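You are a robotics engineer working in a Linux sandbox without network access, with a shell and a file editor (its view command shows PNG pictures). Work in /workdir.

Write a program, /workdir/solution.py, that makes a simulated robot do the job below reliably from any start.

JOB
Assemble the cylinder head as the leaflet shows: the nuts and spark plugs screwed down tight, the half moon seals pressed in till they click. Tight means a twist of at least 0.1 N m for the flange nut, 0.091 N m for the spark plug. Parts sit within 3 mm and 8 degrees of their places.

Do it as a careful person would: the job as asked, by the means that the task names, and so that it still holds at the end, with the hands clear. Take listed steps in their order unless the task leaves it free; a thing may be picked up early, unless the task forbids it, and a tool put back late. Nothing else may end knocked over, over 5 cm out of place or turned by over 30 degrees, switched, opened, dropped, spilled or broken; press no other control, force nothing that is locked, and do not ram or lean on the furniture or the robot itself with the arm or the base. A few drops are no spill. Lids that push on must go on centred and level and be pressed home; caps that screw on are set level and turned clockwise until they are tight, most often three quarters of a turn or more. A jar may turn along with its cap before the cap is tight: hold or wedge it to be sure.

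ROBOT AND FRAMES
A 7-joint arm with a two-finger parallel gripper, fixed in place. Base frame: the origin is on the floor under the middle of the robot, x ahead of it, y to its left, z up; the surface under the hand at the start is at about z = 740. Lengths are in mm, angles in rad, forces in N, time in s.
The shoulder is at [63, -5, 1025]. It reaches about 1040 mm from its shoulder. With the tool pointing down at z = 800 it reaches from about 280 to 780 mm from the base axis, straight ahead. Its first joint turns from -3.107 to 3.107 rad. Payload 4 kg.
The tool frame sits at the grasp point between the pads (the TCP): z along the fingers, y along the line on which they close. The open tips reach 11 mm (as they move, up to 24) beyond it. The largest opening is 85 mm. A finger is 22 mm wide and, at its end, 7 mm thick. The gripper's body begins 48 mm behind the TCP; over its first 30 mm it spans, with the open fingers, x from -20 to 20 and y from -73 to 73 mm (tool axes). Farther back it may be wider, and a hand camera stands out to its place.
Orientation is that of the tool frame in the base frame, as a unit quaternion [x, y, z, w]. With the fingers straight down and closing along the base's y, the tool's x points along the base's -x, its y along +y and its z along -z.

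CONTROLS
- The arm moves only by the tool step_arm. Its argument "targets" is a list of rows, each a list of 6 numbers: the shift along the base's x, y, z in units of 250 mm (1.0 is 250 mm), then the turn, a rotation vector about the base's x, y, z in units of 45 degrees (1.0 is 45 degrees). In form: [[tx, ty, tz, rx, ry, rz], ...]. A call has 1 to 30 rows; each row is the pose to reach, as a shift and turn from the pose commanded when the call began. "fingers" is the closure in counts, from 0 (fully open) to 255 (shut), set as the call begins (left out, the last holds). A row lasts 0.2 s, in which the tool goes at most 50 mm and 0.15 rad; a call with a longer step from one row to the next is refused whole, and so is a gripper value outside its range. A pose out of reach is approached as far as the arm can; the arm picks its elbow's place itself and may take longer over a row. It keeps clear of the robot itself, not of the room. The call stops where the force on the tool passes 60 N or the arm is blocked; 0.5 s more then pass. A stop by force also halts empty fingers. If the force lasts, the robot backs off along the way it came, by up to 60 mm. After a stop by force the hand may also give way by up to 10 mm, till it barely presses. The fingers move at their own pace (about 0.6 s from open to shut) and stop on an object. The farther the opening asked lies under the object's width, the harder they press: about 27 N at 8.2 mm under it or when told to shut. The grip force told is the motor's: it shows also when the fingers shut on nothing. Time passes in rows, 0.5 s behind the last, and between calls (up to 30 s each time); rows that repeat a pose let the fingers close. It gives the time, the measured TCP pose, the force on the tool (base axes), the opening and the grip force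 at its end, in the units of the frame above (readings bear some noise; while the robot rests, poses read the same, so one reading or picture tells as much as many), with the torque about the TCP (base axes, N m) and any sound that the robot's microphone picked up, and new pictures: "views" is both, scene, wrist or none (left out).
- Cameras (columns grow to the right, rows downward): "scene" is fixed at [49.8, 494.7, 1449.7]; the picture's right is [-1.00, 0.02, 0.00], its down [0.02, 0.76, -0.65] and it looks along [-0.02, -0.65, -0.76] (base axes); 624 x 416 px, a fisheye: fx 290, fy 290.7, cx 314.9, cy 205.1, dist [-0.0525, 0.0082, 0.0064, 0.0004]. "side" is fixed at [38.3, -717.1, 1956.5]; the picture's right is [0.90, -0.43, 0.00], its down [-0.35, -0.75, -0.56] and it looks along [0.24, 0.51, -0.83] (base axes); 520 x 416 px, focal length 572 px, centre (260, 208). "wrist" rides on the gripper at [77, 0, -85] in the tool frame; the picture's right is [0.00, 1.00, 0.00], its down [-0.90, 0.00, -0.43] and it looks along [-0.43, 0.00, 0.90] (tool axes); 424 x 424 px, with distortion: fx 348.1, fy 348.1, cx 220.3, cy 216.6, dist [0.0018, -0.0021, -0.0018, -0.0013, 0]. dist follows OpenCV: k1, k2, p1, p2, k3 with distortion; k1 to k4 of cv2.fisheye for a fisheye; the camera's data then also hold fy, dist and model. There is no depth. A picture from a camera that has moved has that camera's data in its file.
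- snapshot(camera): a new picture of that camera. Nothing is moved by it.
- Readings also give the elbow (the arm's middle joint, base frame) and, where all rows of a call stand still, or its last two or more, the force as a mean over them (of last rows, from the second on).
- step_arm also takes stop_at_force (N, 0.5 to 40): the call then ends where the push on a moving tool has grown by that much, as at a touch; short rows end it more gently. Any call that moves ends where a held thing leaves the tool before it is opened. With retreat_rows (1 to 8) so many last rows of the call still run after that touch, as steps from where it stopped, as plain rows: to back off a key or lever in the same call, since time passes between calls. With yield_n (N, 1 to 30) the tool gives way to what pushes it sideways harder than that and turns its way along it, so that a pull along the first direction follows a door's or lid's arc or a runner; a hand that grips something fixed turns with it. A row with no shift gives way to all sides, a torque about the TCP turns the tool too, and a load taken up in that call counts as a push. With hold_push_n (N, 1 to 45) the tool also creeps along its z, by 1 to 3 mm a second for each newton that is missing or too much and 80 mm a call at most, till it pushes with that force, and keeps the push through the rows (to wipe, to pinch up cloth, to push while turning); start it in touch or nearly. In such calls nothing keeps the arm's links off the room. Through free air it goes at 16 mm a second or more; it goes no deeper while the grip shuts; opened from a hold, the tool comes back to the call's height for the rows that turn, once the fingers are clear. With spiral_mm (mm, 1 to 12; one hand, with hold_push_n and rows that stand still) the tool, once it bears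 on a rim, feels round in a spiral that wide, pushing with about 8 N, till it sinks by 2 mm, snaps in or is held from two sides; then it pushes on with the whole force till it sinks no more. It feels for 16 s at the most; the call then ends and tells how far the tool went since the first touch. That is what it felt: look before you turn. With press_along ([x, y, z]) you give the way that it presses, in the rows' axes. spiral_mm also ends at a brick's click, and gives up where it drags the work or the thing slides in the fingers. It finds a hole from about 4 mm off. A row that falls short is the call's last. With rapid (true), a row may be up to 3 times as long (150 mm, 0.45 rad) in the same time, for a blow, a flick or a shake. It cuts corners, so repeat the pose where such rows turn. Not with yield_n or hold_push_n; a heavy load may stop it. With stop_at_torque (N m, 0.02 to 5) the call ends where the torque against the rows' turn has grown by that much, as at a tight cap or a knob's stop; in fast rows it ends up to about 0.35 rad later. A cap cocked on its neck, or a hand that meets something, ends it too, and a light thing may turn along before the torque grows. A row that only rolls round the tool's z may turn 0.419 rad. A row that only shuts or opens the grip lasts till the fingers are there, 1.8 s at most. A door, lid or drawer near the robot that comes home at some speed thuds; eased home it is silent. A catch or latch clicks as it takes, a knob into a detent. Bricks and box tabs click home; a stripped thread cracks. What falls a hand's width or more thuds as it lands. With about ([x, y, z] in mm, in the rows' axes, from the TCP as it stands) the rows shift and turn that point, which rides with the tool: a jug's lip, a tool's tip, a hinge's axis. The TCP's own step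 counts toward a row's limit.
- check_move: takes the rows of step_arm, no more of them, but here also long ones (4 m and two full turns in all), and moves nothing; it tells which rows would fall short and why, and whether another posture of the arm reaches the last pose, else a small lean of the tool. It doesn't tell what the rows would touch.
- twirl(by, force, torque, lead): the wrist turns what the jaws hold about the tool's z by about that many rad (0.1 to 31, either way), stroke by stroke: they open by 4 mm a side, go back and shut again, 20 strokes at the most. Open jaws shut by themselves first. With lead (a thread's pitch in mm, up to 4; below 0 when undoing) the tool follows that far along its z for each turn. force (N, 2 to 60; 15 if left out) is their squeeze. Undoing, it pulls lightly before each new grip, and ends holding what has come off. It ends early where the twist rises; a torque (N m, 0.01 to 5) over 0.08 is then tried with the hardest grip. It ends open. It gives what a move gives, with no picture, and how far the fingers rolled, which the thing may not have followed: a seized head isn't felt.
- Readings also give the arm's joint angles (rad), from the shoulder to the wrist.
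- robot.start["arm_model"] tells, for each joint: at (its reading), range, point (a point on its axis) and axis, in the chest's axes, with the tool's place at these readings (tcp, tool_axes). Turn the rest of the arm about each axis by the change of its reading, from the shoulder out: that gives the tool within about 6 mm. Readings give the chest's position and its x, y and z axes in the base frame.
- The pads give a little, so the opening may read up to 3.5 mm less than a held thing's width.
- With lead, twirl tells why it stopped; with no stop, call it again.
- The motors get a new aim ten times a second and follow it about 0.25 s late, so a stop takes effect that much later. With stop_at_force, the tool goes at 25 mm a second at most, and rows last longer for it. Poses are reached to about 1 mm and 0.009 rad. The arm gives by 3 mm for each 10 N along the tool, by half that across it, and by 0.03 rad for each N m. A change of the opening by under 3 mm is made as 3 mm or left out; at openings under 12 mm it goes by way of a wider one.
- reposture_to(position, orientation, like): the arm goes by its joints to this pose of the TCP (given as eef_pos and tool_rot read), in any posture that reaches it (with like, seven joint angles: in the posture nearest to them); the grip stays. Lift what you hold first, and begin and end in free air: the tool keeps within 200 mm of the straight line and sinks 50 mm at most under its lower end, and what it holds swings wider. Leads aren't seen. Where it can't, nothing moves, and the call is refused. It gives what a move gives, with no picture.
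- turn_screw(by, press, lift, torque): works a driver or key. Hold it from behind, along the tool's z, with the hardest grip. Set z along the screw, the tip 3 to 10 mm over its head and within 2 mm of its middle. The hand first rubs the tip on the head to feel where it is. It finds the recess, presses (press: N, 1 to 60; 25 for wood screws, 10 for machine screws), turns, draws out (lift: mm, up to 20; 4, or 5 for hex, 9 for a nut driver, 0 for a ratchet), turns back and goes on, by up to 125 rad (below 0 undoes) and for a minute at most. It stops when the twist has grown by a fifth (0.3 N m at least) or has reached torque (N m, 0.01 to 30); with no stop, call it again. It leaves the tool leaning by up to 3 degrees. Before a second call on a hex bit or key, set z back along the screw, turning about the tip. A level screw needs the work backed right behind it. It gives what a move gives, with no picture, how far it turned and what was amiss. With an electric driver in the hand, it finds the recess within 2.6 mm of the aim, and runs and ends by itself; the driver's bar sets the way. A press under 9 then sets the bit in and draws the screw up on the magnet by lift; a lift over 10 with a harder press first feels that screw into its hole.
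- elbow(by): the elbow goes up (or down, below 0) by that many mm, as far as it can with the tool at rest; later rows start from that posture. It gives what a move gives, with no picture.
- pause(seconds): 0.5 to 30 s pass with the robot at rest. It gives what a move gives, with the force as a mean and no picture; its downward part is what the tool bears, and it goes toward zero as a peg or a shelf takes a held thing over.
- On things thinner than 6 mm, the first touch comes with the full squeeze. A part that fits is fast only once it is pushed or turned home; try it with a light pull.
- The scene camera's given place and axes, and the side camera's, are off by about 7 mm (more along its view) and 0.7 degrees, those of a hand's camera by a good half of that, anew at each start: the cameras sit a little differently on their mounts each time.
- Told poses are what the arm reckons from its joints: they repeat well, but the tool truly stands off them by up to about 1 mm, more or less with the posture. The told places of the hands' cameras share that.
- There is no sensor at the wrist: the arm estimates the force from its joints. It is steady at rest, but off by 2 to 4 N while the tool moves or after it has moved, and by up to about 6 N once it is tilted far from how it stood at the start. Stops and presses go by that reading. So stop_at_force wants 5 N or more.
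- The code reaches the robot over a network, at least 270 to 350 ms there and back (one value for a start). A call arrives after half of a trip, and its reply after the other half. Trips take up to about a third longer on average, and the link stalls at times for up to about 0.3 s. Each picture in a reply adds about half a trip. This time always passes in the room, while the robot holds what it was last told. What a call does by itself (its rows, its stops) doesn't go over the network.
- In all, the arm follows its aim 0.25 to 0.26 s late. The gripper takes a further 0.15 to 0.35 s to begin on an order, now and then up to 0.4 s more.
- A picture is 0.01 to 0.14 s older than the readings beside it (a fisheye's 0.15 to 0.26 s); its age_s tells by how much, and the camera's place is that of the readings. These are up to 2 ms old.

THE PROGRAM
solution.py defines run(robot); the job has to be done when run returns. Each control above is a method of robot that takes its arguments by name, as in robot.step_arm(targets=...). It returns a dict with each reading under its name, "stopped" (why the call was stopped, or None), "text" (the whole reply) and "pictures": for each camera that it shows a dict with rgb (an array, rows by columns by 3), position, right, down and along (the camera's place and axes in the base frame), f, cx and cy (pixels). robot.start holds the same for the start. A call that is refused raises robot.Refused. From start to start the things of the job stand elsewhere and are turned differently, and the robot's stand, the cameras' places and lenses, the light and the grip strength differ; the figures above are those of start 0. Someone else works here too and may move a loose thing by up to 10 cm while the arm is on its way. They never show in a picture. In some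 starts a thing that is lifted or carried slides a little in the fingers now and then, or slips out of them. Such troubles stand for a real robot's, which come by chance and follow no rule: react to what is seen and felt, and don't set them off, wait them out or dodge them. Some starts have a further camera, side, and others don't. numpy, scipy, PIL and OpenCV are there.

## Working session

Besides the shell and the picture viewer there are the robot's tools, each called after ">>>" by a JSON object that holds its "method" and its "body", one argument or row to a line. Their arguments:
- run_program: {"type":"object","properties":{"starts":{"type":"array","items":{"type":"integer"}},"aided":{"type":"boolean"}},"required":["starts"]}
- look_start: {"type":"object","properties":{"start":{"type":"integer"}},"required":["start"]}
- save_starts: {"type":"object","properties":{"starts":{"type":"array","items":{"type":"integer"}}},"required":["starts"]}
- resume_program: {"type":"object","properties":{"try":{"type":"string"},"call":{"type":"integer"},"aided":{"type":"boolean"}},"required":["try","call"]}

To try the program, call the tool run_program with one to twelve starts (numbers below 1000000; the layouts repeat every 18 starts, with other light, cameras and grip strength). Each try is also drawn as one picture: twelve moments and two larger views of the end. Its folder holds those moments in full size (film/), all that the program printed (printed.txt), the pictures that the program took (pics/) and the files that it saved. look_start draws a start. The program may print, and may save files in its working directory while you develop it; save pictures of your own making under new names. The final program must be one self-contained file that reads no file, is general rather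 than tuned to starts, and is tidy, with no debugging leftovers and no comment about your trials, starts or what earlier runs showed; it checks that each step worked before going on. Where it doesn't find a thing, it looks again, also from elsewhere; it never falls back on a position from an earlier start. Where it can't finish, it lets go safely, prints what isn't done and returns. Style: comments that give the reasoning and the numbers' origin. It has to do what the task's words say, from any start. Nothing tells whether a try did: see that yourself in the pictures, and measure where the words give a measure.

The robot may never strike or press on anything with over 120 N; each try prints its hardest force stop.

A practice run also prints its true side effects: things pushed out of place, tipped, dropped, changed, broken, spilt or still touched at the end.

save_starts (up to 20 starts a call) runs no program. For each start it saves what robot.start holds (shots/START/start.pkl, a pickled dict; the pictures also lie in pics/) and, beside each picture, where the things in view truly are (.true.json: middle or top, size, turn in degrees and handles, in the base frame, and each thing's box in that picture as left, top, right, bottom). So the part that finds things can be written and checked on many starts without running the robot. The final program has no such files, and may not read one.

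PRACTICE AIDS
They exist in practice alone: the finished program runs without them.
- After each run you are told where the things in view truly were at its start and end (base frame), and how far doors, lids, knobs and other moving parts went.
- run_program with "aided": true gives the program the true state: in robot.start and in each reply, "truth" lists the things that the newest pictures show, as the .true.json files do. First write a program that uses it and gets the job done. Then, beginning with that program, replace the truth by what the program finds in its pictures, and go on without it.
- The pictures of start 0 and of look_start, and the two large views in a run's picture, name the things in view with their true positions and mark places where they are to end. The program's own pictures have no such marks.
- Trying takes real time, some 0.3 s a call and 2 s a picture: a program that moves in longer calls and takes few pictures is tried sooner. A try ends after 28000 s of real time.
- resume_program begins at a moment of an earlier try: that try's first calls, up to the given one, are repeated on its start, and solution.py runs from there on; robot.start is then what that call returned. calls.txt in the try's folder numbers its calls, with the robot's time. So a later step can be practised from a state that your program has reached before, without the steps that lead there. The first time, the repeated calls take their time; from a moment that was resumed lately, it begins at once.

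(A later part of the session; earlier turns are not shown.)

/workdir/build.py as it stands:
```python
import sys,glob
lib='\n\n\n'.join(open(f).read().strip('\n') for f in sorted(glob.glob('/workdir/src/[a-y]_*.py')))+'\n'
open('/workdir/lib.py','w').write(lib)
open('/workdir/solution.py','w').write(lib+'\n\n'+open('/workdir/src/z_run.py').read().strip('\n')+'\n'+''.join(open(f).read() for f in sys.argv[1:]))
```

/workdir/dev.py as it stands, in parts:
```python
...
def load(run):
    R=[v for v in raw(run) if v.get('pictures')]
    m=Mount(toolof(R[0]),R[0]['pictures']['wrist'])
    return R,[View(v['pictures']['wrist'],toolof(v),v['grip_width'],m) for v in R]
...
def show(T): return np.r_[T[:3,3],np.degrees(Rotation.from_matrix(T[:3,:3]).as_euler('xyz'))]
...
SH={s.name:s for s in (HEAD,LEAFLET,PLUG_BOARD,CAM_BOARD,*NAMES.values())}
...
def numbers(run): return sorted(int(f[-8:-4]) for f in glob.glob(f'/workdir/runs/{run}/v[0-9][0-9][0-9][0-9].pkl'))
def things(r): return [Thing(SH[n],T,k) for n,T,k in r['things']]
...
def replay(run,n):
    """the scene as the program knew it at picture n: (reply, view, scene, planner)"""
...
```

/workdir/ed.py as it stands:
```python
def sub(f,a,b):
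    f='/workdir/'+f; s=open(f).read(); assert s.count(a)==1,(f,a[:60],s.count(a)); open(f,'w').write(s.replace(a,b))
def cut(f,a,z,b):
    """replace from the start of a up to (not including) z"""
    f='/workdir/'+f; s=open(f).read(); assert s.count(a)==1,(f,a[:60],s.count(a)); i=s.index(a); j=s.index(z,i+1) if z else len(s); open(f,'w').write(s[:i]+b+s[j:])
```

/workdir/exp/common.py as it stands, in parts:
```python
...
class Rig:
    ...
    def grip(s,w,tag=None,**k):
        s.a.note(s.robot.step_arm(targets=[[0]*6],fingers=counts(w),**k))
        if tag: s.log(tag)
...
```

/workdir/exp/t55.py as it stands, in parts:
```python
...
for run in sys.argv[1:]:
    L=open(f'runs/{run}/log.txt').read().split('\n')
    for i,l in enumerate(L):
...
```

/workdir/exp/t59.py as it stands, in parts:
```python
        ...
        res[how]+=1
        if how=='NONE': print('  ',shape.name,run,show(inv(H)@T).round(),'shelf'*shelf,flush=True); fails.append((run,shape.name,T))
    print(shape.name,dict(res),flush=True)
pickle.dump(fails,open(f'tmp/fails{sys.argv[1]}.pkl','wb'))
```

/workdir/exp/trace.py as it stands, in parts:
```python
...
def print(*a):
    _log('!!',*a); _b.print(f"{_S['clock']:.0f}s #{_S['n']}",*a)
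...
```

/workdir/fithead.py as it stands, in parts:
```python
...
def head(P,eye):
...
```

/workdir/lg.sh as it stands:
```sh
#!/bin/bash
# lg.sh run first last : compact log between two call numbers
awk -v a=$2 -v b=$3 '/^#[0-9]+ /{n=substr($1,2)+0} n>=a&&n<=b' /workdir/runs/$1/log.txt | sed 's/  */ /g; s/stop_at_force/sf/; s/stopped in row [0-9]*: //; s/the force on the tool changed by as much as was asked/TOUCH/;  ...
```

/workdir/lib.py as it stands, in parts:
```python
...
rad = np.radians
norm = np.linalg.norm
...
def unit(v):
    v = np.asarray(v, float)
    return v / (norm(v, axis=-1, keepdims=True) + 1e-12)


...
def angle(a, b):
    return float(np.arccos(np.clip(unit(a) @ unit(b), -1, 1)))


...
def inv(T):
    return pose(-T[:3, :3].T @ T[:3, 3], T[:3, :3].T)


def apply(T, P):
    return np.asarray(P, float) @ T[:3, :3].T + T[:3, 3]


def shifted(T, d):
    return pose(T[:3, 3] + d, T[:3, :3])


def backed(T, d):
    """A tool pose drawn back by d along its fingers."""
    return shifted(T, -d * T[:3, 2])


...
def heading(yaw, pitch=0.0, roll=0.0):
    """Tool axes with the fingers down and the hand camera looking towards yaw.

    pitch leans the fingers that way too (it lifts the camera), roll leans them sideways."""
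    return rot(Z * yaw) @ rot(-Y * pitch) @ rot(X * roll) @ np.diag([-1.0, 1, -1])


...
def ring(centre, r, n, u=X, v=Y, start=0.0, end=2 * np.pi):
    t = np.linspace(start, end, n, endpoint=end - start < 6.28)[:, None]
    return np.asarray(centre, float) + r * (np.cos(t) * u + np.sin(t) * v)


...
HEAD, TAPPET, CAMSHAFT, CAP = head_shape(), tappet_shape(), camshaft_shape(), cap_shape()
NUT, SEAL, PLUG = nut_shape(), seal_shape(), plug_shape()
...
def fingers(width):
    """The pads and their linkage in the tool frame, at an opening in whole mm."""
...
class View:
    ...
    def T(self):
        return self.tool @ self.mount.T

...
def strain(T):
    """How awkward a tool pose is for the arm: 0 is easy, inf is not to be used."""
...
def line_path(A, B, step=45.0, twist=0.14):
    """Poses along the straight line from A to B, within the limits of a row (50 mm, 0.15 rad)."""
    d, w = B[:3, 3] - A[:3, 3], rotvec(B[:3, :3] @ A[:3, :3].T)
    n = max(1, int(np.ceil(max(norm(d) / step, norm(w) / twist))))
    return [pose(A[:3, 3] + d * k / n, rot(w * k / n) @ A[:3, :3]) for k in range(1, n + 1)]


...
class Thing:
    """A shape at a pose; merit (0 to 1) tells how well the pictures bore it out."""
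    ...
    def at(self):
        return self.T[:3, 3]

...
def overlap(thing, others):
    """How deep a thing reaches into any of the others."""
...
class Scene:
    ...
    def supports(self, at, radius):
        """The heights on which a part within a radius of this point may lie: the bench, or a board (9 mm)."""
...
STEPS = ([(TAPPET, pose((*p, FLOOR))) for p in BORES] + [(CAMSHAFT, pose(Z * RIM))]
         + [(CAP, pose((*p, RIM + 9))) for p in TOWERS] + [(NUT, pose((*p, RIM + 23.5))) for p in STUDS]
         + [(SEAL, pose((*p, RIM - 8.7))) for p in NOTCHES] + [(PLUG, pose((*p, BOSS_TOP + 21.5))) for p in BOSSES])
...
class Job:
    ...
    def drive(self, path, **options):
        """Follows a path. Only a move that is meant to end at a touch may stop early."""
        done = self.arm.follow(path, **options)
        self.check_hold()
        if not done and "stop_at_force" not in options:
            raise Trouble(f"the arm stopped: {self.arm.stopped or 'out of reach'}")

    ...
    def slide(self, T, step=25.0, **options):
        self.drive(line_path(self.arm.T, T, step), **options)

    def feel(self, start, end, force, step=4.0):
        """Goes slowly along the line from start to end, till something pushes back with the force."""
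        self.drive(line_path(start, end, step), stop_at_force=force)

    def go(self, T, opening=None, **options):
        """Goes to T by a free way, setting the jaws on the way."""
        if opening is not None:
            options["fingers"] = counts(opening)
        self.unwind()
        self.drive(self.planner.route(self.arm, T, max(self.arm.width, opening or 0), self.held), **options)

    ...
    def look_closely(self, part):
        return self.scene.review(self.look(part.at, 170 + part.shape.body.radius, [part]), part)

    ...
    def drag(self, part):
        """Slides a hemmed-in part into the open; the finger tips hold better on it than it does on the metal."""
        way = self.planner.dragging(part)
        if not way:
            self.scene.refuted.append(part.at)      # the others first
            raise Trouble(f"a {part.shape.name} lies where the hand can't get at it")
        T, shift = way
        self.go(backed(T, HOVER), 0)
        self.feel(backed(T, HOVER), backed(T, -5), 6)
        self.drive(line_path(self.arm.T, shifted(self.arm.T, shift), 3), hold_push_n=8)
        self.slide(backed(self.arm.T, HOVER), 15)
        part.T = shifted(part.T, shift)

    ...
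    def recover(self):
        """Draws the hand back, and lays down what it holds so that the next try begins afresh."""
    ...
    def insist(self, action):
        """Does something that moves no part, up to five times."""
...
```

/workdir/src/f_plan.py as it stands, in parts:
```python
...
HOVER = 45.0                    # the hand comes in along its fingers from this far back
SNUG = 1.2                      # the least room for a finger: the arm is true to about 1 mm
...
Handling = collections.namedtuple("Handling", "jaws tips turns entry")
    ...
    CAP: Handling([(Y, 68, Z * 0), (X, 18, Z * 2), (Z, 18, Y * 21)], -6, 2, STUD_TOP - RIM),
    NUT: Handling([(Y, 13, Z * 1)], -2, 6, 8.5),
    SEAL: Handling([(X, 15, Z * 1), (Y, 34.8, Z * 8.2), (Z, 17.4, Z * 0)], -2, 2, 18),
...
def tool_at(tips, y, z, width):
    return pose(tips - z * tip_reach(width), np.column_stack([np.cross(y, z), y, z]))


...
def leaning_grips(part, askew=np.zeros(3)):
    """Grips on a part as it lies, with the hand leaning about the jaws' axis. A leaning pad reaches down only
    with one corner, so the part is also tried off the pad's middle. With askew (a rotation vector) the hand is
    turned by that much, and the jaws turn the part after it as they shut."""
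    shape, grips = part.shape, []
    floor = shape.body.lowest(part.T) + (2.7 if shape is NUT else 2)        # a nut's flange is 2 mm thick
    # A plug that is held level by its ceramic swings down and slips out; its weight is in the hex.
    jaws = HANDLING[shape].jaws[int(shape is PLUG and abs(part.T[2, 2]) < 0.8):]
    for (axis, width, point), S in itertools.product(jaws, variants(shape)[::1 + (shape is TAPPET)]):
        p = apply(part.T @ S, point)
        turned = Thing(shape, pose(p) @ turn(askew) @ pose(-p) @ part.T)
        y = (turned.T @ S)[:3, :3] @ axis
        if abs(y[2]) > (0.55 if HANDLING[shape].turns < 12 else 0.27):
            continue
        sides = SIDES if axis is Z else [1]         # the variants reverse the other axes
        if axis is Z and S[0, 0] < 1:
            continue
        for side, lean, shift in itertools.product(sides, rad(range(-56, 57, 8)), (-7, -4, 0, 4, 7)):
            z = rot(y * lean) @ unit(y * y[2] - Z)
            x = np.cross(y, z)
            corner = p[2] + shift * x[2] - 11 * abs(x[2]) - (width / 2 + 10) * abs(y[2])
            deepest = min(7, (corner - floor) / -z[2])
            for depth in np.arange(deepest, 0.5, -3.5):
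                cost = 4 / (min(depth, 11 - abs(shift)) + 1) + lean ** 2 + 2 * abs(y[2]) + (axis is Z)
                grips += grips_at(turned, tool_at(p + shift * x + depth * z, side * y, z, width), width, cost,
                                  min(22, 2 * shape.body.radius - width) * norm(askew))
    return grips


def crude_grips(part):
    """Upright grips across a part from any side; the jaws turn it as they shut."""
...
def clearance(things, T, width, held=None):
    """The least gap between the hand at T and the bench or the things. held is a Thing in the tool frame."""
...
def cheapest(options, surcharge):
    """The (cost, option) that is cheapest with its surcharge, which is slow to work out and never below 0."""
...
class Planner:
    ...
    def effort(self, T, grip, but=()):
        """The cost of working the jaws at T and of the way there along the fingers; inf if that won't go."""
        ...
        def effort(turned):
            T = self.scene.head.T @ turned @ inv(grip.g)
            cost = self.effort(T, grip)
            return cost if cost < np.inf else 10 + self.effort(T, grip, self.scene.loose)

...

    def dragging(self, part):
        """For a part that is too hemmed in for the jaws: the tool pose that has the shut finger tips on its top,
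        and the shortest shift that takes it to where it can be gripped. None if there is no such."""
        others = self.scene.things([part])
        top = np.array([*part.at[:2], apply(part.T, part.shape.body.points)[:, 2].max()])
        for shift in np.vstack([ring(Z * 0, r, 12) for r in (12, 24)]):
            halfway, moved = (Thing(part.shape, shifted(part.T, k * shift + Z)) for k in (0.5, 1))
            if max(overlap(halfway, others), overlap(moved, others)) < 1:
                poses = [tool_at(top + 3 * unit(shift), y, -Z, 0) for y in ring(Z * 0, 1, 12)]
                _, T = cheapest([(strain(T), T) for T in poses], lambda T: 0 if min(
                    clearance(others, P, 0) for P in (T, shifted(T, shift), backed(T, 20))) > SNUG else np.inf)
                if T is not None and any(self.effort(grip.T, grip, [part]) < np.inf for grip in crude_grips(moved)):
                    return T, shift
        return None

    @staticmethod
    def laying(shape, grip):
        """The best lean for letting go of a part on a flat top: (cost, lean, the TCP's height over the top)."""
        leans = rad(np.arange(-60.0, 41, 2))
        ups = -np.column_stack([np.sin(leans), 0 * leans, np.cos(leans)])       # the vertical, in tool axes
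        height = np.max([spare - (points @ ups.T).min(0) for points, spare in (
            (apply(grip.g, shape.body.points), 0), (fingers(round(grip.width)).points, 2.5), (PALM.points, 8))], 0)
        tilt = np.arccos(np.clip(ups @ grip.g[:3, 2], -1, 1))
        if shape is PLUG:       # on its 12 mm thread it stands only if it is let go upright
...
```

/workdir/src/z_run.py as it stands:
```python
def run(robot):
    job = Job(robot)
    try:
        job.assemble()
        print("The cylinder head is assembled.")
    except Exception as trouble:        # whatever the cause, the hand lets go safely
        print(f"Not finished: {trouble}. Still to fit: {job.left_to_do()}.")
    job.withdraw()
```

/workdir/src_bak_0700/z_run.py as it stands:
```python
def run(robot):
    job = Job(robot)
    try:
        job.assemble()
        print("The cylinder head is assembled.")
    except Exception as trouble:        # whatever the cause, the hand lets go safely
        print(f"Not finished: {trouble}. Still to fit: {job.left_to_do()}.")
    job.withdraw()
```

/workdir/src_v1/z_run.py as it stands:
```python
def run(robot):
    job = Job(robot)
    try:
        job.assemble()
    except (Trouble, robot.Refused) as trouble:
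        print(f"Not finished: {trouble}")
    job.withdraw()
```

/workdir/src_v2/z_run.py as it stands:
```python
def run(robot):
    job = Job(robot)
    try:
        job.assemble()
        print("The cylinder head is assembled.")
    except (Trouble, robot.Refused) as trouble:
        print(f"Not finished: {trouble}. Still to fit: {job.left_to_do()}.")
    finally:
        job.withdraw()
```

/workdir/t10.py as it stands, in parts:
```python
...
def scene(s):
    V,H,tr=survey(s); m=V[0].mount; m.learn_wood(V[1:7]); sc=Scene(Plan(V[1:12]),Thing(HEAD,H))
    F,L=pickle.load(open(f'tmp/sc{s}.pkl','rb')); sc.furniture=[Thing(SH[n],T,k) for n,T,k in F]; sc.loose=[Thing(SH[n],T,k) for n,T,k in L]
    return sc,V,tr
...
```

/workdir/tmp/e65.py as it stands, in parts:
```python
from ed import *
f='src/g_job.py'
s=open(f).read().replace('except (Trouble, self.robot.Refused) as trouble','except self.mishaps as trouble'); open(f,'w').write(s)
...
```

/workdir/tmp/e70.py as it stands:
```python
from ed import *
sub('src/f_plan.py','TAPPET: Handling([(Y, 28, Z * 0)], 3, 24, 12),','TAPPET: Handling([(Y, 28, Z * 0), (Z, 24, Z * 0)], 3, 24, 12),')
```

```bash
cd /workdir && pkill -f t59; sed -i "s/'shelf'\*shelf/'shelf'*int(shelf)/" exp/t59.py; (timeout 550 ./py exp/t59.py 1 24 "tappet,bearing cap" > tmp/s1.txt 2>&1 &) ; timeout 550 ./py exp/t59.py 2 20 "flange nut,half moon seal,spark plug" > tmp/s2.txt 2>&1; cat tmp/s1.txt tmp/s2.txt
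```

```text
   tappet 040_start60 [115.  75.  14.  90.   0.  57.] 
tappet {'restage': 20, 'NONE': 1, 'direct': 3}
   bearing cap 041_start66 [-117.  -65.   54.  -64.   90. -159.] shelf
   bearing cap 040_start60 [123.  79.   9.  -0.   0.  72.] 
bearing cap {'restage': 20, 'NONE': 2, 'drag': 1, 'direct': 1}
   flange nut 041_start72 [ 110.  -65.   50.  180.    0. -135.] shelf
   flange nut 041_start72 [  77. -115.    8.  100.   -0.   74.] 
   flange nut 040_start61 [ 131. -114.    8.  100.    0.  -93.] 
   flange nut 040_start47 [-166.  -80.    8.  100.    0.  -93.] 
   flange nut 041_start79 [ 77.  69.   8. 100.   0. 129.] 
   flange nut 041_start63 [95. 67.  6. -0. -0. 57.] 
   flange nut 041_start69 [ 99.  67.   6.   0.   0. -66.] 
   flange nut 041_start63 [ 63.  67.   6.  -0.   0. 105.] 
   flange nut 041_start62 [  59. -118.    5. -180.   -0.   31.] 
   flange nut 040_start47 [-167.   -5.    5.    0.    0.  -75.] 
   flange nut 040_start48 [ -12.  -61.   50.  180.    0. -128.] shelf
   flange nut 040_start60 [ 37. -66.  50.  -0.   0.  35.] shelf
   flange nut 041_start79 [  77. -117.    8.  100.   -0.  -44.] 
   flange nut 040_start61 [ 16. -65.  53. 100.   0. 148.] shelf
   flange nut 040_start61 [173.  59.   8. 100.   0. -38.] 
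flange nut {'NONE': 15, 'restage': 5}
   half moon seal 041_start63 [-169.    1.    9.  180.    0.  173.] 
   half moon seal 040_start45 [-103.   75.    9. -180.   -0.   41.] 
   half moon seal 041_start79 [-162. -112.    8.  180.   -0.   77.] 
half moon seal {'restage': 13, 'direct': 3, 'drag': 1, 'NONE': 3}
   spark plug 041_start79 [-112.   67.    8.   92.    0.   85.] 
   spark plug 041_start63 [-40.  65.   8.  92.  -0. -84.] 
   spark plug 040_start60 [169. -60.   8.  92.   0. 174.] 
   spark plug 040_start60 [-35.  71.   8.  92.   0.  80.] 
   spark plug 041_start66 [-25. -67.  53.  92.  -0. -91.] shelf
   spark plug 041_start63 [ -63. -114.    8.   92.   -0.  -89.] 
spark plug {'NONE': 6, 'restage': 14}
```

```bash
cd /workdir && for f in runs/0{2,3,4}*/log.txt; do grep -B1 -H "slipped out" $f | grep -v '^--' | grep -v '!!' | cut -c1-210 | sed 's/runs\///; s/\/log.txt//' ; done | tail -70
```

```text
020_start0-#111 383s pick<fetch<_install_on 3  [254.7 -68.1  52.7] F [ 0.2  0.9 -2.1] w 16.3  stopped in row 3: the held thing left the tool
021_start0-#23 102s _carry_drop<set_in<_install_on 13  [ 309.8 -145.2  150.5] F [-0.7  0.7 -1.7] w 16.3  stopped in row 4: the held thing left the tool
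021_start0-#101 367s go<put_down<fetch 25  [103.3   0.7 115.9] F [ 0.1  0.8 -1.8] w 15.6  stopped in row 1: the held thing left the tool
024_start19-#104 367s pick<fetch 3  [387.8  10.6  42.7] F [-0.4  1.2  1.6] w 56.4  stopped in row 3: the held thing left the tool
024_start19-#156 525s go<put_down<fetch 30  [ 379.1 -235.4  100.2] F [-0.8  0.4 -0.1] w 0.0  stopped in row 3: the held thing left the tool
024_start34-#168 733s pick<fetch 3  [-301.8  -26.4   42.8] F [ 1.4  0.3 -0.9] w 0.0  stopped in row 3: the held thing left the tool
037_start27-#191 1149s go<carry_to<set_in 18  [163.9 -75.6 153.5] F [-1.  -0.6 -0.5] w 0.0 PIC heard: thud stopped in row 11: the held thing left the tool
038_start32-#142 468s go<carry_to<set_in 23  [224.8  -9.2 154.4] F [-0.5 -0.1 -0.4] w 0.0 PIC heard: thud stopped in row 11: the held thing left the tool
038_start33-#140 480s go<put_down<fetch 30  [-251.9   -1.9  158.9] F [ 0.6 -1.7  0.5] w 0.0  heard: thud stopped in row 29: the held thing left the tool
038_start37-#113 389s go<carry_to<set_in 26  [-231.5   68.6   45.7] F [ 1.2 -2.1 -1.3] w 56.0  stopped in row 1: the held thing left the tool
038_start37-#199 1002s go<put_down<fetch 30  [-241.9   12.9  163.3] F [-3.7 -0.7 -2.2] w 0.0  heard: thud stopped in row 30: the held thing left the tool
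038_start49-#38 148s go<carry_to<set_in 23  [-211.6   22.   164. ] F [0.4 0.8 0.1] w 16.0 PIC heard: thud stopped in row 9: the held thing left the tool
038_start49-#60 221s pick<fetch 3  [-350.5  -20.3   53.8] F [ 0.5  0.7 -0.3] w 16.0  stopped in row 3: the held thing left the tool
039_start42-#114 406s pick<fetch<_install_on 3  [ 325.7 -110.8   38.6] F [-0.8 -2.7 -0.2] w 56.1  stopped in row 3: the held thing left the tool
039_start42-#167 569s pick<fetch<_install_on 3  [  38.5 -161.3   34.6] F [-1.5 -2.   1. ] w 6.8  stopped in row 3: the held thing left the tool
039_start42-#177 600s go<put_down<fetch 27  [  53.9 -162.7   40.6] F [-1.5 -1.6  2.3] w 56.1  stopped in row 1: the held thing left the tool
039_start43-#37 152s go<carry_to<_carry_drop 24  [ 308.  -100.6  164.2] F [ 0.9 -0.7  1.6] w 16.4 PIC heard: thud stopped in row 5: the held thing left the tool
039_start43-#107 377s go<put_down<fetch 23  [-415.7 -122.3  158.4] F [0.5 0.8 2.1] w 6.0  stopped in row 5: the held thing left the tool
039_start43-#547 1586s pick<fetch<_install_on 3  [ -64.3 -159.6   33.9] F [0.  1.1 1.3] w 6.4  stopped in row 3: the held thing left the tool
040_start45-#107 374s pick<fetch 3  [-270.1  -18.    39.5] F [-0.  -0.1  0.9] w 56.0  stopped in row 3: the held thing left the tool
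040_start45-#165 734s go<carry_to<set_in 30  [157.9  95.2 152.5] F [ 0.4  0.7 -0.8] w 0.0 PIC heard: thud stopped in row 17: the held thing left the tool
040_start46-#134 465s pick<fetch 3  [-11.8 137.1  30.1] F [ 1.7 -0.4 -1.4] w 55.9  stopped in row 3: the held thing left the tool
040_start46-#213 1251s go<carry_to<set_in 27  [ 81.4  93.9 153.9] F [ 1.9 -0.1 -0.8] w 0.0 PIC heard: thud stopped in row 21: the held thing left the tool
040_start60-#109 388s go<carry_to<set_in 26  [ 104.3 -164.2  116.7] F [ 0.9  0.2 -1. ] w 56.5 PIC stopped in row 4: the held thing left the tool
041_start63-#245 1120s go<carry_to<_carry_drop 17  [-209.9    4.2  154.4] F [-0.1  0.4 -0.3] w 56.0 PIC heard: thud stopped in row 10: the held thing left the tool
041_start79-#60 215s pick<fetch<_install_on 3  [238.6 -92.9  53.2] F [ 1.6  0.2 -0.8] w 15.6  stopped in row 3: the held thing left the tool
```

```bash
cd /workdir && cat > tmp/e71.py <<'E'
from ed import *
sub('src/f_plan.py','NUT: Handling([(Y, 13, Z * 1)], -2, 6, 8.5),','NUT: Handling([(Y, 13, Z * 1), (Z, 11, Z * 0)], -2, 6, 8.5),')
sub('src/f_plan.py','''    # A plug that is held level by its ceramic''','''    shallowest = -2.5 if shape is NUT and abs(part.T[2, 2]) > 0.9 else 0.5  # at a pinch, its top 2 mm will do
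    # A plug that is held level by its ceramic''')
sub('src/f_plan.py','''            for depth in np.arange(deepest, 0.5, -3.5):
                cost = 4 / (min(depth, 11 - abs(shift)) + 1) + lean ** 2 + 2 * abs(y[2]) + (axis is Z)
''','''            for depth in np.arange(deepest, shallowest, -3.5):
                cost = (4 / (np.clip(depth, 0, 11 - abs(shift)) + 1) + max(0, -depth)
                        + lean ** 2 + 2 * abs(y[2]) + (axis is Z))
''')
E
./py tmp/e71.py && ./py build.py exp/trace.py; (timeout 550 ./py exp/t59.py 1 24 "flange nut" > tmp/s1.txt 2>&1 &) ; timeout 550 ./py exp/t59.py 2 24 "flange nut" > tmp/s2.txt 2>&1; sleep 20; cat tmp/s1.txt tmp/s2.txt
```

```text
   flange nut 040_start45 [-50. -66.  53. 100.  -0. 147.] shelf
   flange nut 041_start69 [ -32. -115.    8.  100.   -0.  142.] 
   flange nut 040_start60 [ 40. -79.  50. 180.   0.  79.] shelf
   flange nut 040_start60 [ -64.   65.    8.  100.    0. -175.] 
   flange nut 040_start61 [-11.  65.   6. 180.  -0.  78.] 
   flange nut 041_start66 [  72.  -65.   53.  100.   -0. -113.] shelf
   flange nut 041_start72 [ -79.  -64.   50.  180.    0. -145.] shelf
flange nut {'restage': 15, 'NONE': 7, 'drag': 2}
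   flange nut 040_start47 [-166.  -80.    8.  100.    0.  -93.] 
   flange nut 041_start79 [ 77.  69.   8. 100.   0. 129.] 
   flange nut 041_start63 [ 63.  67.   6.  -0.   0. 105.] 
   flange nut 040_start48 [ -12.  -61.   50.  180.    0. -128.] shelf
   flange nut 040_start60 [ 37. -66.  50.  -0.   0.  35.] shelf
   flange nut 041_start79 [  77. -117.    8.  100.   -0.  -44.] 
   flange nut 040_start61 [ 16. -65.  53. 100.   0. 148.] shelf
   flange nut 040_start61 [173.  59.   8. 100.   0. -38.] 
   flange nut 041_start66 [  19. -112.    6. -180.    0.   87.] 
flange nut {'restage': 15, 'NONE': 9}
```

```bash
cd /workdir && cat > tmp/e72.py <<'E'
from ed import *
cut('src/f_plan.py','    def dragging(self, part):','    @staticmethod','''    def dragging(self, part):
        """For a part that is too hemmed in for the jaws: the tool pose that has the shut finger tips on its top,
        and the shortest shift that takes it to where it can be gripped. None if there is no such. Beside a wall
        the hand has to lean, and then it bears with the tips' lower edge, 7.5 mm off their middle."""
        others = self.scene.things([part])
        top = np.array([*part.at[:2], apply(part.T, part.shape.body.points)[:, 2].max()])
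        for shift in np.vstack([ring(Z * 0, r, 12) for r in (12, 24, 36)]):
            halfway, moved = (Thing(part.shape, shifted(part.T, k * shift + Z)) for k in (0.5, 1))
            if max(overlap(halfway, others), overlap(moved, others)) < 1:
                poses = []
                for yaw, lean in itertools.product(rad(range(0, 360, 15)), rad([0, -20, 20, -35, 35])):
                    _, y, z = heading(yaw, 0, lean).T
                    T = tool_at(top + 4 * unit(shift) + 7.5 * np.sign(y[2].round(3)) * y, y, z, 0)
                    poses.append((strain(T) + 5 * abs(lean), T))
                _, T = cheapest(poses, lambda T: 0 if all(
                    clearance(others, shifted(T, d), 0) > SNUG for d in (0, shift, Z * 20, Z * HOVER)) else np.inf)
                if T is not None and any(self.effort(grip.T, grip, [part]) < np.inf for grip in crude_grips(moved)):
                    return T, shift
        return None

''')
E
./py tmp/e72.py && ./py build.py exp/trace.py; cat > exp/t60.py <<'E'
import sys; sys.path.insert(0,'exp')
from dev import *
for run,name,T in pickle.load(open(f'tmp/fails{sys.argv[1]}.pkl','rb')):
    shape=SH[name]; r,v,sc,pl=replay(run,numbers(run)[18])
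    first=[s for s,_ in STEPS].index(shape); sc.fitted=STEPS[:first]
    sc.loose=[t for t in sc.loose if t.shape not in [s for s,_ in sc.fitted]]
    part=Thing(shape,T); sc.loose.append(part); t=time.time(); w=pl.dragging(part); H=sc.head.T
    print(name,run,show(inv(H)@T).round(),w and (round(np.degrees(angle(w[0][:3,2],-Z))),(w[1]@H[:3,:3]).round()),round(time.time()-t),flush=True)
E
(timeout 550 ./py exp/t60.py 1 > tmp/s1.txt 2>&1 &) ; timeout 550 ./py exp/t60.py 2 > tmp/s2.txt 2>&1; sleep 5; cat tmp/s1.txt tmp/s2.txt
```

```text
flange nut 040_start45 [-50. -66.  53. 100.  -0. 147.] None 3
flange nut 041_start69 [ -32. -115.    8.  100.   -0.  142.] (20, array([ -3., -12.,  -0.])) 3
flange nut 040_start60 [ 40. -79.  50. 180.   0.  79.] (0, array([-23.,  -6.,  -0.])) 10
flange nut 040_start60 [ -64.   65.    8.  100.    0. -175.] None 4
flange nut 040_start61 [-11.  65.   6. 180.  -0.  78.] None 4
flange nut 041_start66 [  72.  -65.   53.  100.   -0. -113.] None 2
flange nut 041_start72 [ -79.  -64.   50.  180.    0. -145.] (35, array([ -4., -36.,  -0.])) 5
flange nut 040_start47 [-166.  -80.    8.  100.    0.  -93.] None 5
flange nut 041_start79 [ 77.  69.   8. 100.   0. 129.] None 4
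flange nut 041_start63 [ 63.  67.   6.  -0.   0. 105.] None 5
flange nut 040_start48 [ -12.  -61.   50.  180.    0. -128.] None 4
flange nut 040_start60 [ 37. -66.  50.  -0.   0.  35.] (35, array([ -9., -35.,   0.])) 5
flange nut 041_start79 [  77. -117.    8.  100.   -0.  -44.] (0, array([ -1., -12.,  -0.])) 1
flange nut 040_start61 [ 16. -65.  53. 100.   0. 148.] (35, array([ -1., -12.,  -0.])) 1
flange nut 040_start61 [173.  59.   8. 100.   0. -38.] (35, array([10., -7., -0.])) 1
flange nut 041_start66 [  19. -112.    6. -180.    0.   87.] None 4
```

```bash
cd /workdir && cat > tmp/e73.py <<'E'
from ed import *
sub('src/g_job.py','''        self.go(backed(T, HOVER), 0)
        self.feel(backed(T, HOVER), backed(T, -5), 6)
        self.drive(line_path(self.arm.T, shifted(self.arm.T, shift), 3), hold_push_n=8)
        self.slide(backed(self.arm.T, HOVER), 15)
''','''        self.go(shifted(T, Z * HOVER), 0)
        self.feel(shifted(T, Z * HOVER), shifted(T, -Z * 5), 6)
        self.drive(line_path(self.arm.T, shifted(self.arm.T, shift), 3), hold_push_n=8, press_along=[0, 0, -1])
        self.slide(shifted(self.arm.T, Z * HOVER), 15)
''')
E
./py tmp/e73.py; cat > exp/dragtest.py <<'E'

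# ---- development: leaning drags in the open
def _drags(self):
    self.insist(self.survey); sc=self.scene; k=0
    for shape in (NUT,NUT,NUT,NUT,SEAL,SEAL,CAP,CAP):
        cands=[t for t in sc.loose if t.shape is shape and not getattr(t,'done',0)]
        if not cands: continue
        part=max(cands,key=lambda t:t.merit)
        for lean in (35,20):
            try:
                part=self.look_closely(part)
                if not part: break
                part.done=1
                others=sc.things([part]); top=np.array([*part.at[:2],apply(part.T,part.shape.body.points)[:,2].max()])
                opts=[]
                for d in ring(Z*0,1,12):
                    shift=d*24
                    if overlap(Thing(part.shape,shifted(part.T,shift+Z)),others)>0.5 or len(sc.supports(part.at+shift,10))>1: continue
                    for s in (0,1):
                        R=heading(np.arctan2(d[1],d[0])+np.pi/2+s*np.pi,0,rad(lean))
                        if R[:,2]@d>0: R=heading(np.arctan2(d[1],d[0])+np.pi/2+s*np.pi,0,-rad(lean))
                        _,y,z=R.T
                        T=tool_at(top+4*d-7.5*np.sign(y[2])*y*SGN,y,z,0)
                        if min(clearance(others,shifted(T,e),0) for e in (0,shift))>3: opts.append((strain(T),T,shift))
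                c,T,shift=min(opts,key=lambda o:o[0])
                self.planner.dragging=lambda p:(T,shift)
                a=part.at.copy(); tilt=np.degrees(angle(part.T[:3,2],Z)); self.drag(part); part=self.look_closely(part)
                print(shape.name,'lean',lean,'tilt',round(tilt),'moved',part and (round((part.at-a)@unit(shift)),round(norm(np.cross(part.at-a,unit(shift)))),round(np.degrees(angle(part.T[:3,2],Z)))))
                if not part: break
                part.done=1
            except (Trouble,ValueError) as e: print('trouble',e); self.recover()
SGN=1
Job.assemble=_drags
E
./py - <<'E'
from lib import *
for lean in (-35,35):
    _,y,z=heading(0.3,0,rad(lean)).T
    for sg in (1,-1):
        T=tool_at(sg*7.5*np.sign(y[2])*y,y,z,0); P=apply(T,fingers(0).points); print(lean,sg,P[P[:,2]<P[:,2].min()+.01].mean(0).round(1))
E
```

```text
-35 1 [-0.  0.  0.]
-35 -1 [-3.6 11.7 -8.6]
35 1 [ 0. -0.  0.]
35 -1 [  3.6 -11.7  -8.6]
```

```bash
cd /workdir && sed -i 's/^SGN=1/SGN=-1/' exp/dragtest.py && ./py build.py exp/trace.py exp/dragtest.py
```

```text
(no output)
```

>>> {"method": "run_program", "body": {
  "starts": [0,9],
  "aided": true
}}

```text
start 0: the program ran to its end; ended at 529 s after 122 calls; force stops 0; side effects: none; picture: runs/042_start0/film.png
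truly, at the start (base frame, mm): cylinder head middle [389.0, 34.0, 803.0], turned 97.0 degrees; bucket tappet middle [406.0, 336.0, 761.0], turned -175.0 degrees; bucket tappet middle [404.0, 292.0, 761.0], turned -95.0 degrees; bucket tappet middle [475.0, 357.0, 761.0], turned -95.0 degrees; bucket tappet middle [451.0, 296.0, 761.0], turned 65.0 degrees; camshaft middle [450.0, -235.0, 781.0], turned 0.0 degrees; cam bearing cap middle [284.0, -329.0, 749.0], turned 0.0 degrees; cam bearing cap middle [532.0, -311.0, 758.0], turned -112.0 degrees; flange nut middle [456.0, -331.0, 754.0], turned -54.0 degrees; flange nut middle [577.0, -358.0, 754.0], turned -117.0 degrees; flange nut middle [374.0, -426.0, 745.0], turned -72.0 degrees; flange nut middle [541.0, -83.0, 745.0], turned 86.0 degrees; spark plug middle [335.0, 369.0, 782.0], turned -95.0 degrees; spark plug middle [329.0, 299.0, 782.0], turned -95.0 degrees; half moon seal middle [524.0, 219.0, 748.0], turned -94.0 degrees; half moon seal middle [581.0, 113.0, 749.0], turned 129.0 degrees
truly, at the end (base frame, mm): 
112s #25 flange nut lean 35 tilt 0 moved (23, 1, 0)
136s #33 flange nut lean 20 tilt 0 moved (22, 1, 0)
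161s #41 flange nut lean 35 tilt 0 moved None
189s #49 flange nut lean 35 tilt 0 moved None
217s #57 flange nut lean 35 tilt 0 moved None
247s #65 half moon seal lean 35 tilt 91 moved (11, 1, 90)
271s #73 half moon seal lean 20 tilt 90 moved (17, 1, 91)
300s #81 half moon seal lean 35 tilt 0 moved (10, 2, 80)
344s #89 half moon seal lean 20 tilt 90 moved (7, 2, 179)
392s #97 bearing cap lean 35 tilt 0 moved (0, 0, 0)
446s #105 bearing cap lean 20 tilt 0 moved (0, 0, 0)
501s #113 bearing cap lean 35 tilt 0 moved (22, 0, 0)
525s #121 bearing cap lean 20 tilt 0 moved (22, 1, 0)
525s #121 The cylinder head is assembled.
529s #122 end

start 9: the program ran to its end; ended at 523 s after 119 calls; force stops 0; side effects: none; picture: runs/042_start9/film.png
truly, at the start (base frame, mm): cylinder head middle [443.0, 21.0, 803.0], turned -88.0 degrees; bucket tappet middle [407.0, 336.0, 761.0], turned 93.0 degrees; bucket tappet middle [417.0, 293.0, 761.0], turned -91.0 degrees; bucket tappet middle [486.0, 348.0, 761.0], turned -102.0 degrees; bucket tappet middle [482.0, 292.0, 761.0], turned -91.0 degrees; camshaft middle [450.0, -235.0, 781.0], turned 0.0 degrees; cam bearing cap middle [307.0, 45.0, 749.0], turned -53.0 degrees; cam bearing cap middle [570.0, -457.0, 749.0], turned -142.0 degrees; flange nut middle [426.0, -311.0, 754.0], turned 111.0 degrees; flange nut middle [356.0, -176.0, 745.0], turned -174.0 degrees; flange nut middle [502.0, -450.0, 745.0], turned -123.0 degrees; flange nut middle [280.0, -259.0, 745.0], turned -137.0 degrees; spark plug middle [343.0, 364.0, 782.0], turned -91.0 degrees; spark plug middle [342.0, 294.0, 782.0], turned -91.0 degrees; half moon seal middle [561.0, 108.0, 749.0], turned -144.0 degrees; half moon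 seal middle [376.0, 229.0, 749.0], turned 134.0 degrees
truly, at the end (base frame, mm): cylinder head middle [443.0, 21.0, 803.0], turned -88.0 degrees; bucket tappet middle [407.0, 336.0, 761.0], turned 93.0 degrees; bucket tappet middle [417.0, 293.0, 761.0], turned -91.0 degrees; bucket tappet middle [486.0, 348.0, 761.0], turned -102.0 degrees; bucket tappet middle [482.0, 292.0, 761.0], turned -91.0 degrees; camshaft middle [450.0, -235.0, 781.0], turned 0.0 degrees; cam bearing cap middle [314.0, 71.0, 749.0], turned -52.0 degrees; cam bearing cap middle [571.0, -459.0, 749.0], turned -142.0 degrees; flange nut middle [426.0, -311.0, 754.0], turned 112.0 degrees; flange nut middle [356.0, -176.0, 745.0], turned -174.0 degrees; flange nut middle [415.0, -409.0, 745.0], turned -115.0 degrees; flange nut middle [281.0, -302.0, 745.0], turned -136.0 degrees; spark plug middle [343.0, 364.0, 782.0], turned -91.0 degrees; spark plug middle [342.0, 294.0, 782.0], turned -91.0 degrees; half moon seal middle [559.0, 108.0, 749.0], turned -150.0 degrees; half moon seal middle [377.0, 227.0, 749.0], turned 127.0 degrees
113s #25 flange nut lean 35 tilt 0 moved (22, 1, 0)
136s #33 flange nut lean 20 tilt 0 moved (21, 0, 0)
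174s #43 flange nut lean 35 tilt 0 moved None
200s #51 flange nut lean 35 tilt 0 moved None
235s #59 half moon seal lean 35 tilt 0 moved (0, 1, 10)
285s #67 half moon seal lean 20 tilt 7 moved (0, 3, 8)
326s #72 trouble the arm stopped: out of reach
328s #73 Trying again: the arm stopped: out of reach.
368s #83 half moon seal lean 20 tilt 20 moved (1, 2, 13)
420s #91 bearing cap lean 35 tilt 0 moved (15, 0, 0)
445s #99 bearing cap lean 20 tilt 0 moved (17, 2, 0)
488s #110 bearing cap lean 35 tilt 0 moved (14, 0, 0)
518s #118 bearing cap lean 20 tilt 0 moved (15, 1, 0)
518s #118 The cylinder head is assembled.
523s #119 end
```

```bash
cd /workdir && ./lg.sh 042_start0 33 58 230 | grep -v '^ *fit\|scan:' ; echo; ./lg.sh 042_start9 33 52 230 | grep -v '^ *fit\|scan:'; ./lg.sh 042_start9 67 74 330
```

```text
#33 136s go<look<look_closely 17 [-180.3 -166.9 72.7] F [0.8 0.4 -0.1] w 85.3 PIC
 review: was flange nut [552.7 -127. 745.5 0. 0. -4.7] m0.76 TRUE d=[0.3 1. -0.5] yaw 84.0 tilt 0 
 now flange nut [552.5 -124.7 745.5 0. 0. -5.4] m0.77 TRUE d=[0.5 -1.3 -0.5] yaw 84.0 tilt 0
!! flange nut lean 20 tilt 0 moved (22, 1, 0)
#34 140s go<look<look_closely 14 [-422.9 -157.7 80.8] F [1.1 0.7 -0.3] w 85.3 PIC
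#35 144s go<look<look_closely 13 [-411.7 -168.1 82.2] F [-0.3 1.2 0.7] w 85.3 PIC
 review: was flange nut [577.3 -356.9 755.2 -0.9 0.1 33.5] m0.76 TRUE d=[-0.3 -1.1 -1.2] yaw -117.0 tilt 0 
 now flange nut [576.6 -356.6 754.5 0. -0. 32.5] m0.78 TRUE d=[0.4 -1.4 -0.5] yaw -117.0 tilt 0
#36 147s go<drag<_drags 7 {'fingers': 255} [-409.2 -168.4 69.6] F [-0.2 1.7 -1.7] w 0.0 
#37 150s drag<_drags 13 {'sf': 6} [-409.8 -168.5 21.8] F [0.1 0.5 0.9] w 0.0 TOUCH
#38 153s drag<_drags 8 {'hold_push_n': 8, 'press_along': [0, 0, -1]} [-416.8 -150.9 10.9] F [2.9 -5. 6.6] w 0.0 
#39 154s drag<_drags 3 [-418.6 -145.9 50.3] F [-0.8 0.4 -1.8] w 0.0 
#40 156s go<look<look_closely 7 [-420.8 -146.2 82.4] F [1.2 0.4 -1.] w 85.3 PIC
#41 161s go<look<look_closely 17 [-420.2 -141.8 81.4] F [-0.1 1.9 -0.] w 85.3 PIC
 review: was flange nut [555.8 -368.6 754.5 0. -0. 32.5] m0.78 TRUE d=[22.2 11.6 -0.5] yaw -116.0 tilt 0 
 now None
!! flange nut lean 35 tilt 0 moved None
#42 164s go<look<look_closely 6 [-381.5 -40.2 79.7] F [-0.4 0.1 -0.3] w 85.3 PIC
#43 168s go<look<look_closely 13 [-370.9 -50.3 81.5] F [0.4 1. 0.2] w 85.3 PIC
 review: was flange nut [455.7 -329.6 754.5 0.3 0.3 36.6] m0.80 TRUE d=[0.3 -1.4 -0.5] yaw -54.0 tilt 0 
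 now flange nut [455.8 -329.7 754.5 0. -0. 36.6] m0.79 TRUE d=[0.2 -1.3 -0.5] yaw -54.0 tilt 0
#44 174s go<drag<_drags 11 {'fingers': 255} [-369.1 -46.5 69.4] F [-0. 0.7 -0.3] w 0.0 
#45 178s drag<_drags 13 {'sf': 6} [-369. -47.4 22.] F [-1.3 1.3 2.4] w 0.0 TOUCH
#46 180s drag<_drags 8 {'hold_push_n': 8, 'press_along': [0, 0, -1]} [-371.8 -71.4 11.] F [0.7 2.7 2.8] w 0.0 
#47 182s drag<_drags 3 [-371.4 -71.3 55.7] F [-0.7 1. -0.7] w 0.0 
#48 185s go<look<look_closely 12 [-385.3 -63.7 80.] F [0. 1. -0.9] w 85.3 PIC
#49 189s go<look<look_closely 13 [-373.6 -74.4 82.] F [0.4 0.2 -2.2] w 85.3 PIC
 review: was flange nut [479.8 -329.7 754.5 0. -0. 36.6] m0.79 TRUE d=[-24.8 -1.3 -0.5] yaw -55.0 tilt 0 
 now None
!! flange nut lean 35 tilt 0 moved None
#50 196s go<look<look_closely 4 [-410.8 -167.7 81.3] F [-0.3 1.5 -0.7] w 85.3 PIC
#51 200s go<look<look_closely 13 [-422.6 -157.9 79.8] F [0.3 1.2 -2.2] w 85.3 PIC
 review: was flange nut [577.4 -356.4 754.5 -0.1 -0.2 33.9] m0.78 TRUE d=[0.6 -0.6 -0.5] yaw -116.0 tilt 0 
 now flange nut [577.3 -356.5 754.5 0. -0. 34.] m0.77 TRUE d=[0.7 -0.5 -0.5] yaw -116.0 tilt 0
#52 203s go<drag<_drags 10 {'fingers': 255} [-409.5 -169. 69.3] F [-0.2 1.6 -0.9] w 0.0 
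#53 206s drag<_drags 13 {'sf': 6} [-408.9 -168.9 22.1] F [0.5 1.8 2.9] w 0.0 
#54 209s drag<_drags 8 {'hold_push_n': 8, 'press_along': [0, 0, -1]} [-419.2 -146.6 10.8] F [0.7 0.4 0.3] w 0.0 
#55 210s drag<_drags 3 [-418.1 -146.6 55.8] F [-0.4 1.4 -2.2] w 0.0 
#56 213s go<look<look_closely 7 [-421.9 -146.4 81.] F [0.5 1.1 0.3] w 85.3 PIC
#57 217s go<look<look_closely 17 [-419.2 -143. 82.1] F [0.6 0.6 -0.8] w 85.3 PIC
 review: was flange nut [556.5 -368.5 754.5 0. -0. 34.] m0.77 TRUE d=[14.5 5.5 2.5] yaw -53.0 tilt 93 
 now None
!! flange nut lean 35 tilt 0 moved None
#58 223s go<look<look_closely 20 [147. -187.3 80.8] F [-0.5 0.8 -0.4] w 85.3 PIC

#33 136s go<look<look_closely 13 [320.7 -201.9 72.] F [1. 1.4 0.2] w 84.9 PIC
 review: was flange nut [280.7 -304.6 745.5 0. 0. 14.] m0.45 TRUE d=[0.3 2.6 -0.5] yaw -136.0 tilt 0 
 now flange nut [280.9 -301.5 745.5 0. 0. 14.1] m0.45 TRUE d=[0.1 -0.5 -0.5] yaw -136.0 tilt 0
!! flange nut lean 20 tilt 0 moved (21, 0, 0)
#34 140s go<look<look_closely 16 [475.9 13.2 70.8] F [1. 1. 0.2] w 84.9 PIC
#35 145s go<look<look_closely 17 [473.4 16.9 71.2] F [-0.8 2. 2.7] w 84.9 PIC
 review: was flange nut [502.6 -450.7 744.4 177.6 -5.8 32.] m0.49 TRUE d=[-87.6 41.7 0.6] yaw -115.0 tilt 0 
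 now None
#36 149s go<look<look_closely 12 [331.3 -53.6 81.5] F [1. 1.9 2.6] w 84.9 PIC
#37 154s go<look<look_closely 21 [334.5 -56.3 81.4] F [-0.3 2. 2.] w 84.9 PIC
 review: was flange nut [425.9 -311.5 754.2 173.9 -6. 20.6] m0.45 TRUE d=[0.1 0.5 -0.2] yaw 111.0 tilt 0 
 now flange nut [426.4 -310.7 754.5 0. 0. 21.7] m0.49 TRUE d=[-0.4 -0.3 -0.5] yaw 111.0 tilt 0
#38 159s go<drag<_drags 12 {'fingers': 255} [330.8 -57.8 69.6] F [1. 3.4 1.3] w 0.0 
#39 163s drag<_drags 13 {'sf': 6} [330.4 -57.7 22.6] F [1.5 1.9 4.5] w 0.0 TOUCH
#40 165s drag<_drags 8 {'hold_push_n': 8, 'press_along': [0, 0, -1]} [332.6 -33.7 15.] F [-0.4 0.5 1.3] w 0.0 
#41 166s drag<_drags 3 [332.5 -34.3 60.5] F [1.5 3.4 0.3] w 0.0 
#42 169s go<look<look_closely 7 [334. -31.9 81.5] F [1.7 2. -1.1] w 85.2 PIC
#43 174s go<look<look_closely 21 [331.3 -28.9 81.2] F [0.3 3. 1.4] w 85.2 PIC
 review: was flange nut [450.4 -310.7 754.5 0. 0. 21.7] m0.49 TRUE d=[-24.4 -0.3 -0.5] yaw 111.0 tilt 0 
 now None
!! flange nut lean 35 tilt 0 moved None
#44 176s go<look<look_closely 2 [330.3 -53.2 82.4] F [1.1 2.5 0.6] w 85.2 PIC
#45 181s go<look<look_closely 21 [333.5 -56.8 82.4] F [0.2 2.3 3.] w 85.2 PIC
 review: was flange nut [426.3 -310.7 755.3 1.1 4.3 22.2] m0.53 TRUE d=[-0.3 -0.3 -1.3] yaw 111.0 tilt 0 
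 now flange nut [426. -310.6 754.5 0. 0. 21.7] m0.49 TRUE d=[-0. -0.4 -0.5] yaw 111.0 tilt 0
#46 185s go<drag<_drags 12 {'fingers': 255} [331. -57.9 69.1] F [0.1 3.1 0.5] w 0.0 
#47 189s drag<_drags 13 {'sf': 6} [330.5 -58. 22.5] F [1.4 1.1 3.6] w 0.0 TOUCH
#48 191s drag<_drags 8 {'hold_push_n': 8, 'press_along': [0, 0, -1]} [331.8 -33.5 14.] F [0.5 -0.6 2.3] w 0.0 
#49 193s drag<_drags 3 [331.8 -33.8 59.7] F [0.2 0.6 -0.3] w 0.0 
#50 195s go<look<look_closely 8 [334.4 -32.4 81.9] F [-1. 1.4 1.3] w 85.2 PIC
#51 200s go<look<look_closely 21 [330.9 -29.3 81.3] F [2.1 1.9 2.2] w 85.2 PIC
 review: was flange nut [450. -310.6 754.5 0. 0. 21.7] m0.49 TRUE d=[-24. -0.4 -0.5] yaw 112.0 tilt 0 
 now None
!! flange nut lean 35 tilt 0 moved None
#52 206s go<look<look_closely 17 [-109.7 100.1 128.4] F [-0.2 0.8 2.1] w 85.2 PIC
#67 285s go<look<look_closely 22 [-129.9 86.8 131.2] F [1. 0.4 2.6] w 85.2 PIC
 puzzle_out: [560.91 132.04 748.75] half moon seal [557.9 108.2 747.5 -8. 1.7 29.7] m0.70 TRUE d=[1.1 -0.2 1.5] yaw -150.0 tilt 8
 review: was half moon seal [560.9 132. 748.7 6.8 0.8 33.7] m0.56 TRUE d=[-1.9 -24. 0.3] yaw -150.0 tilt 8 
 now half moon seal [557.9 108.2 748.8 -8. 1.7 29.7] m0.70 TRUE d=[1.1 -0.2 0.2] yaw -150.0 tilt 8
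!! half moon seal lean 20 tilt 7 moved (0, 3, 8)
#68 307s go<look<look_closely 11 [-218.8 -80.2 84.2] F [0.2 0.4 1.9] w 85.2 PIC
#69 313s go<look<look_closely 23 [-207.3 -77. 83.3] F [1.3 0.9 0.7] w 85.2 PIC
 review: was half moon seal [375.7 230.7 747. 19. 6. -43.8] m0.55 TRUE d=[0.3 -1.7 2.] yaw 134.0 tilt 19 
 now half moon seal [375.9 229.9 749.5 20.3 1.7 -44.9] m0.56 TRUE d=[0.1 -0.9 -0.5] yaw 134.0 tilt 19
#70 324s go<drag<_drags 28 {'fingers': 255} [-238.6 -47.5 72.8] F [1.3 2.4 1.4] w 0.0 
#71 325s drag<_drags 13 {'sf': 6} [-227.8 -59.8 72.4] F [0.8 2.9 -1.2] w 0.0 out of reach, approached as far as the arm can: row 1 (row 1: joint 4 at its end (1 is at the shoulder); short by 26.0 mm and 0.0 rad)
#72 326s drag<_drags 8 {'hold_push_n': 8, 'press_along': [0, 0, -1]} [-225.7 -61.6 68.2] F [1.3 2.7 -1.7] w 0.0 out of reach, approached as far as the arm can: row 1 (row 1: joint 4 at its end (1 is at the shoulder); short by 0.0 mm and 0.0 rad)
!! trouble the arm stopped: out of reach
#73 328s recover<_drags 3 [-225.1 -65.8 77.9] F [-0.5 1.1 -0.4] w 0.0 out of reach, approached as far as the arm can: row 2 (row 2: joint 4 at its end (1 is at the shoulder); short by 11.0 mm and 0.0 rad)
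!! Trying again: the arm stopped: out of reach.
#74 330s unwind<go<look 10 [-225.1 -66.3 351.1] F [-0.9 0.6 -2.8] w 0.0 
```

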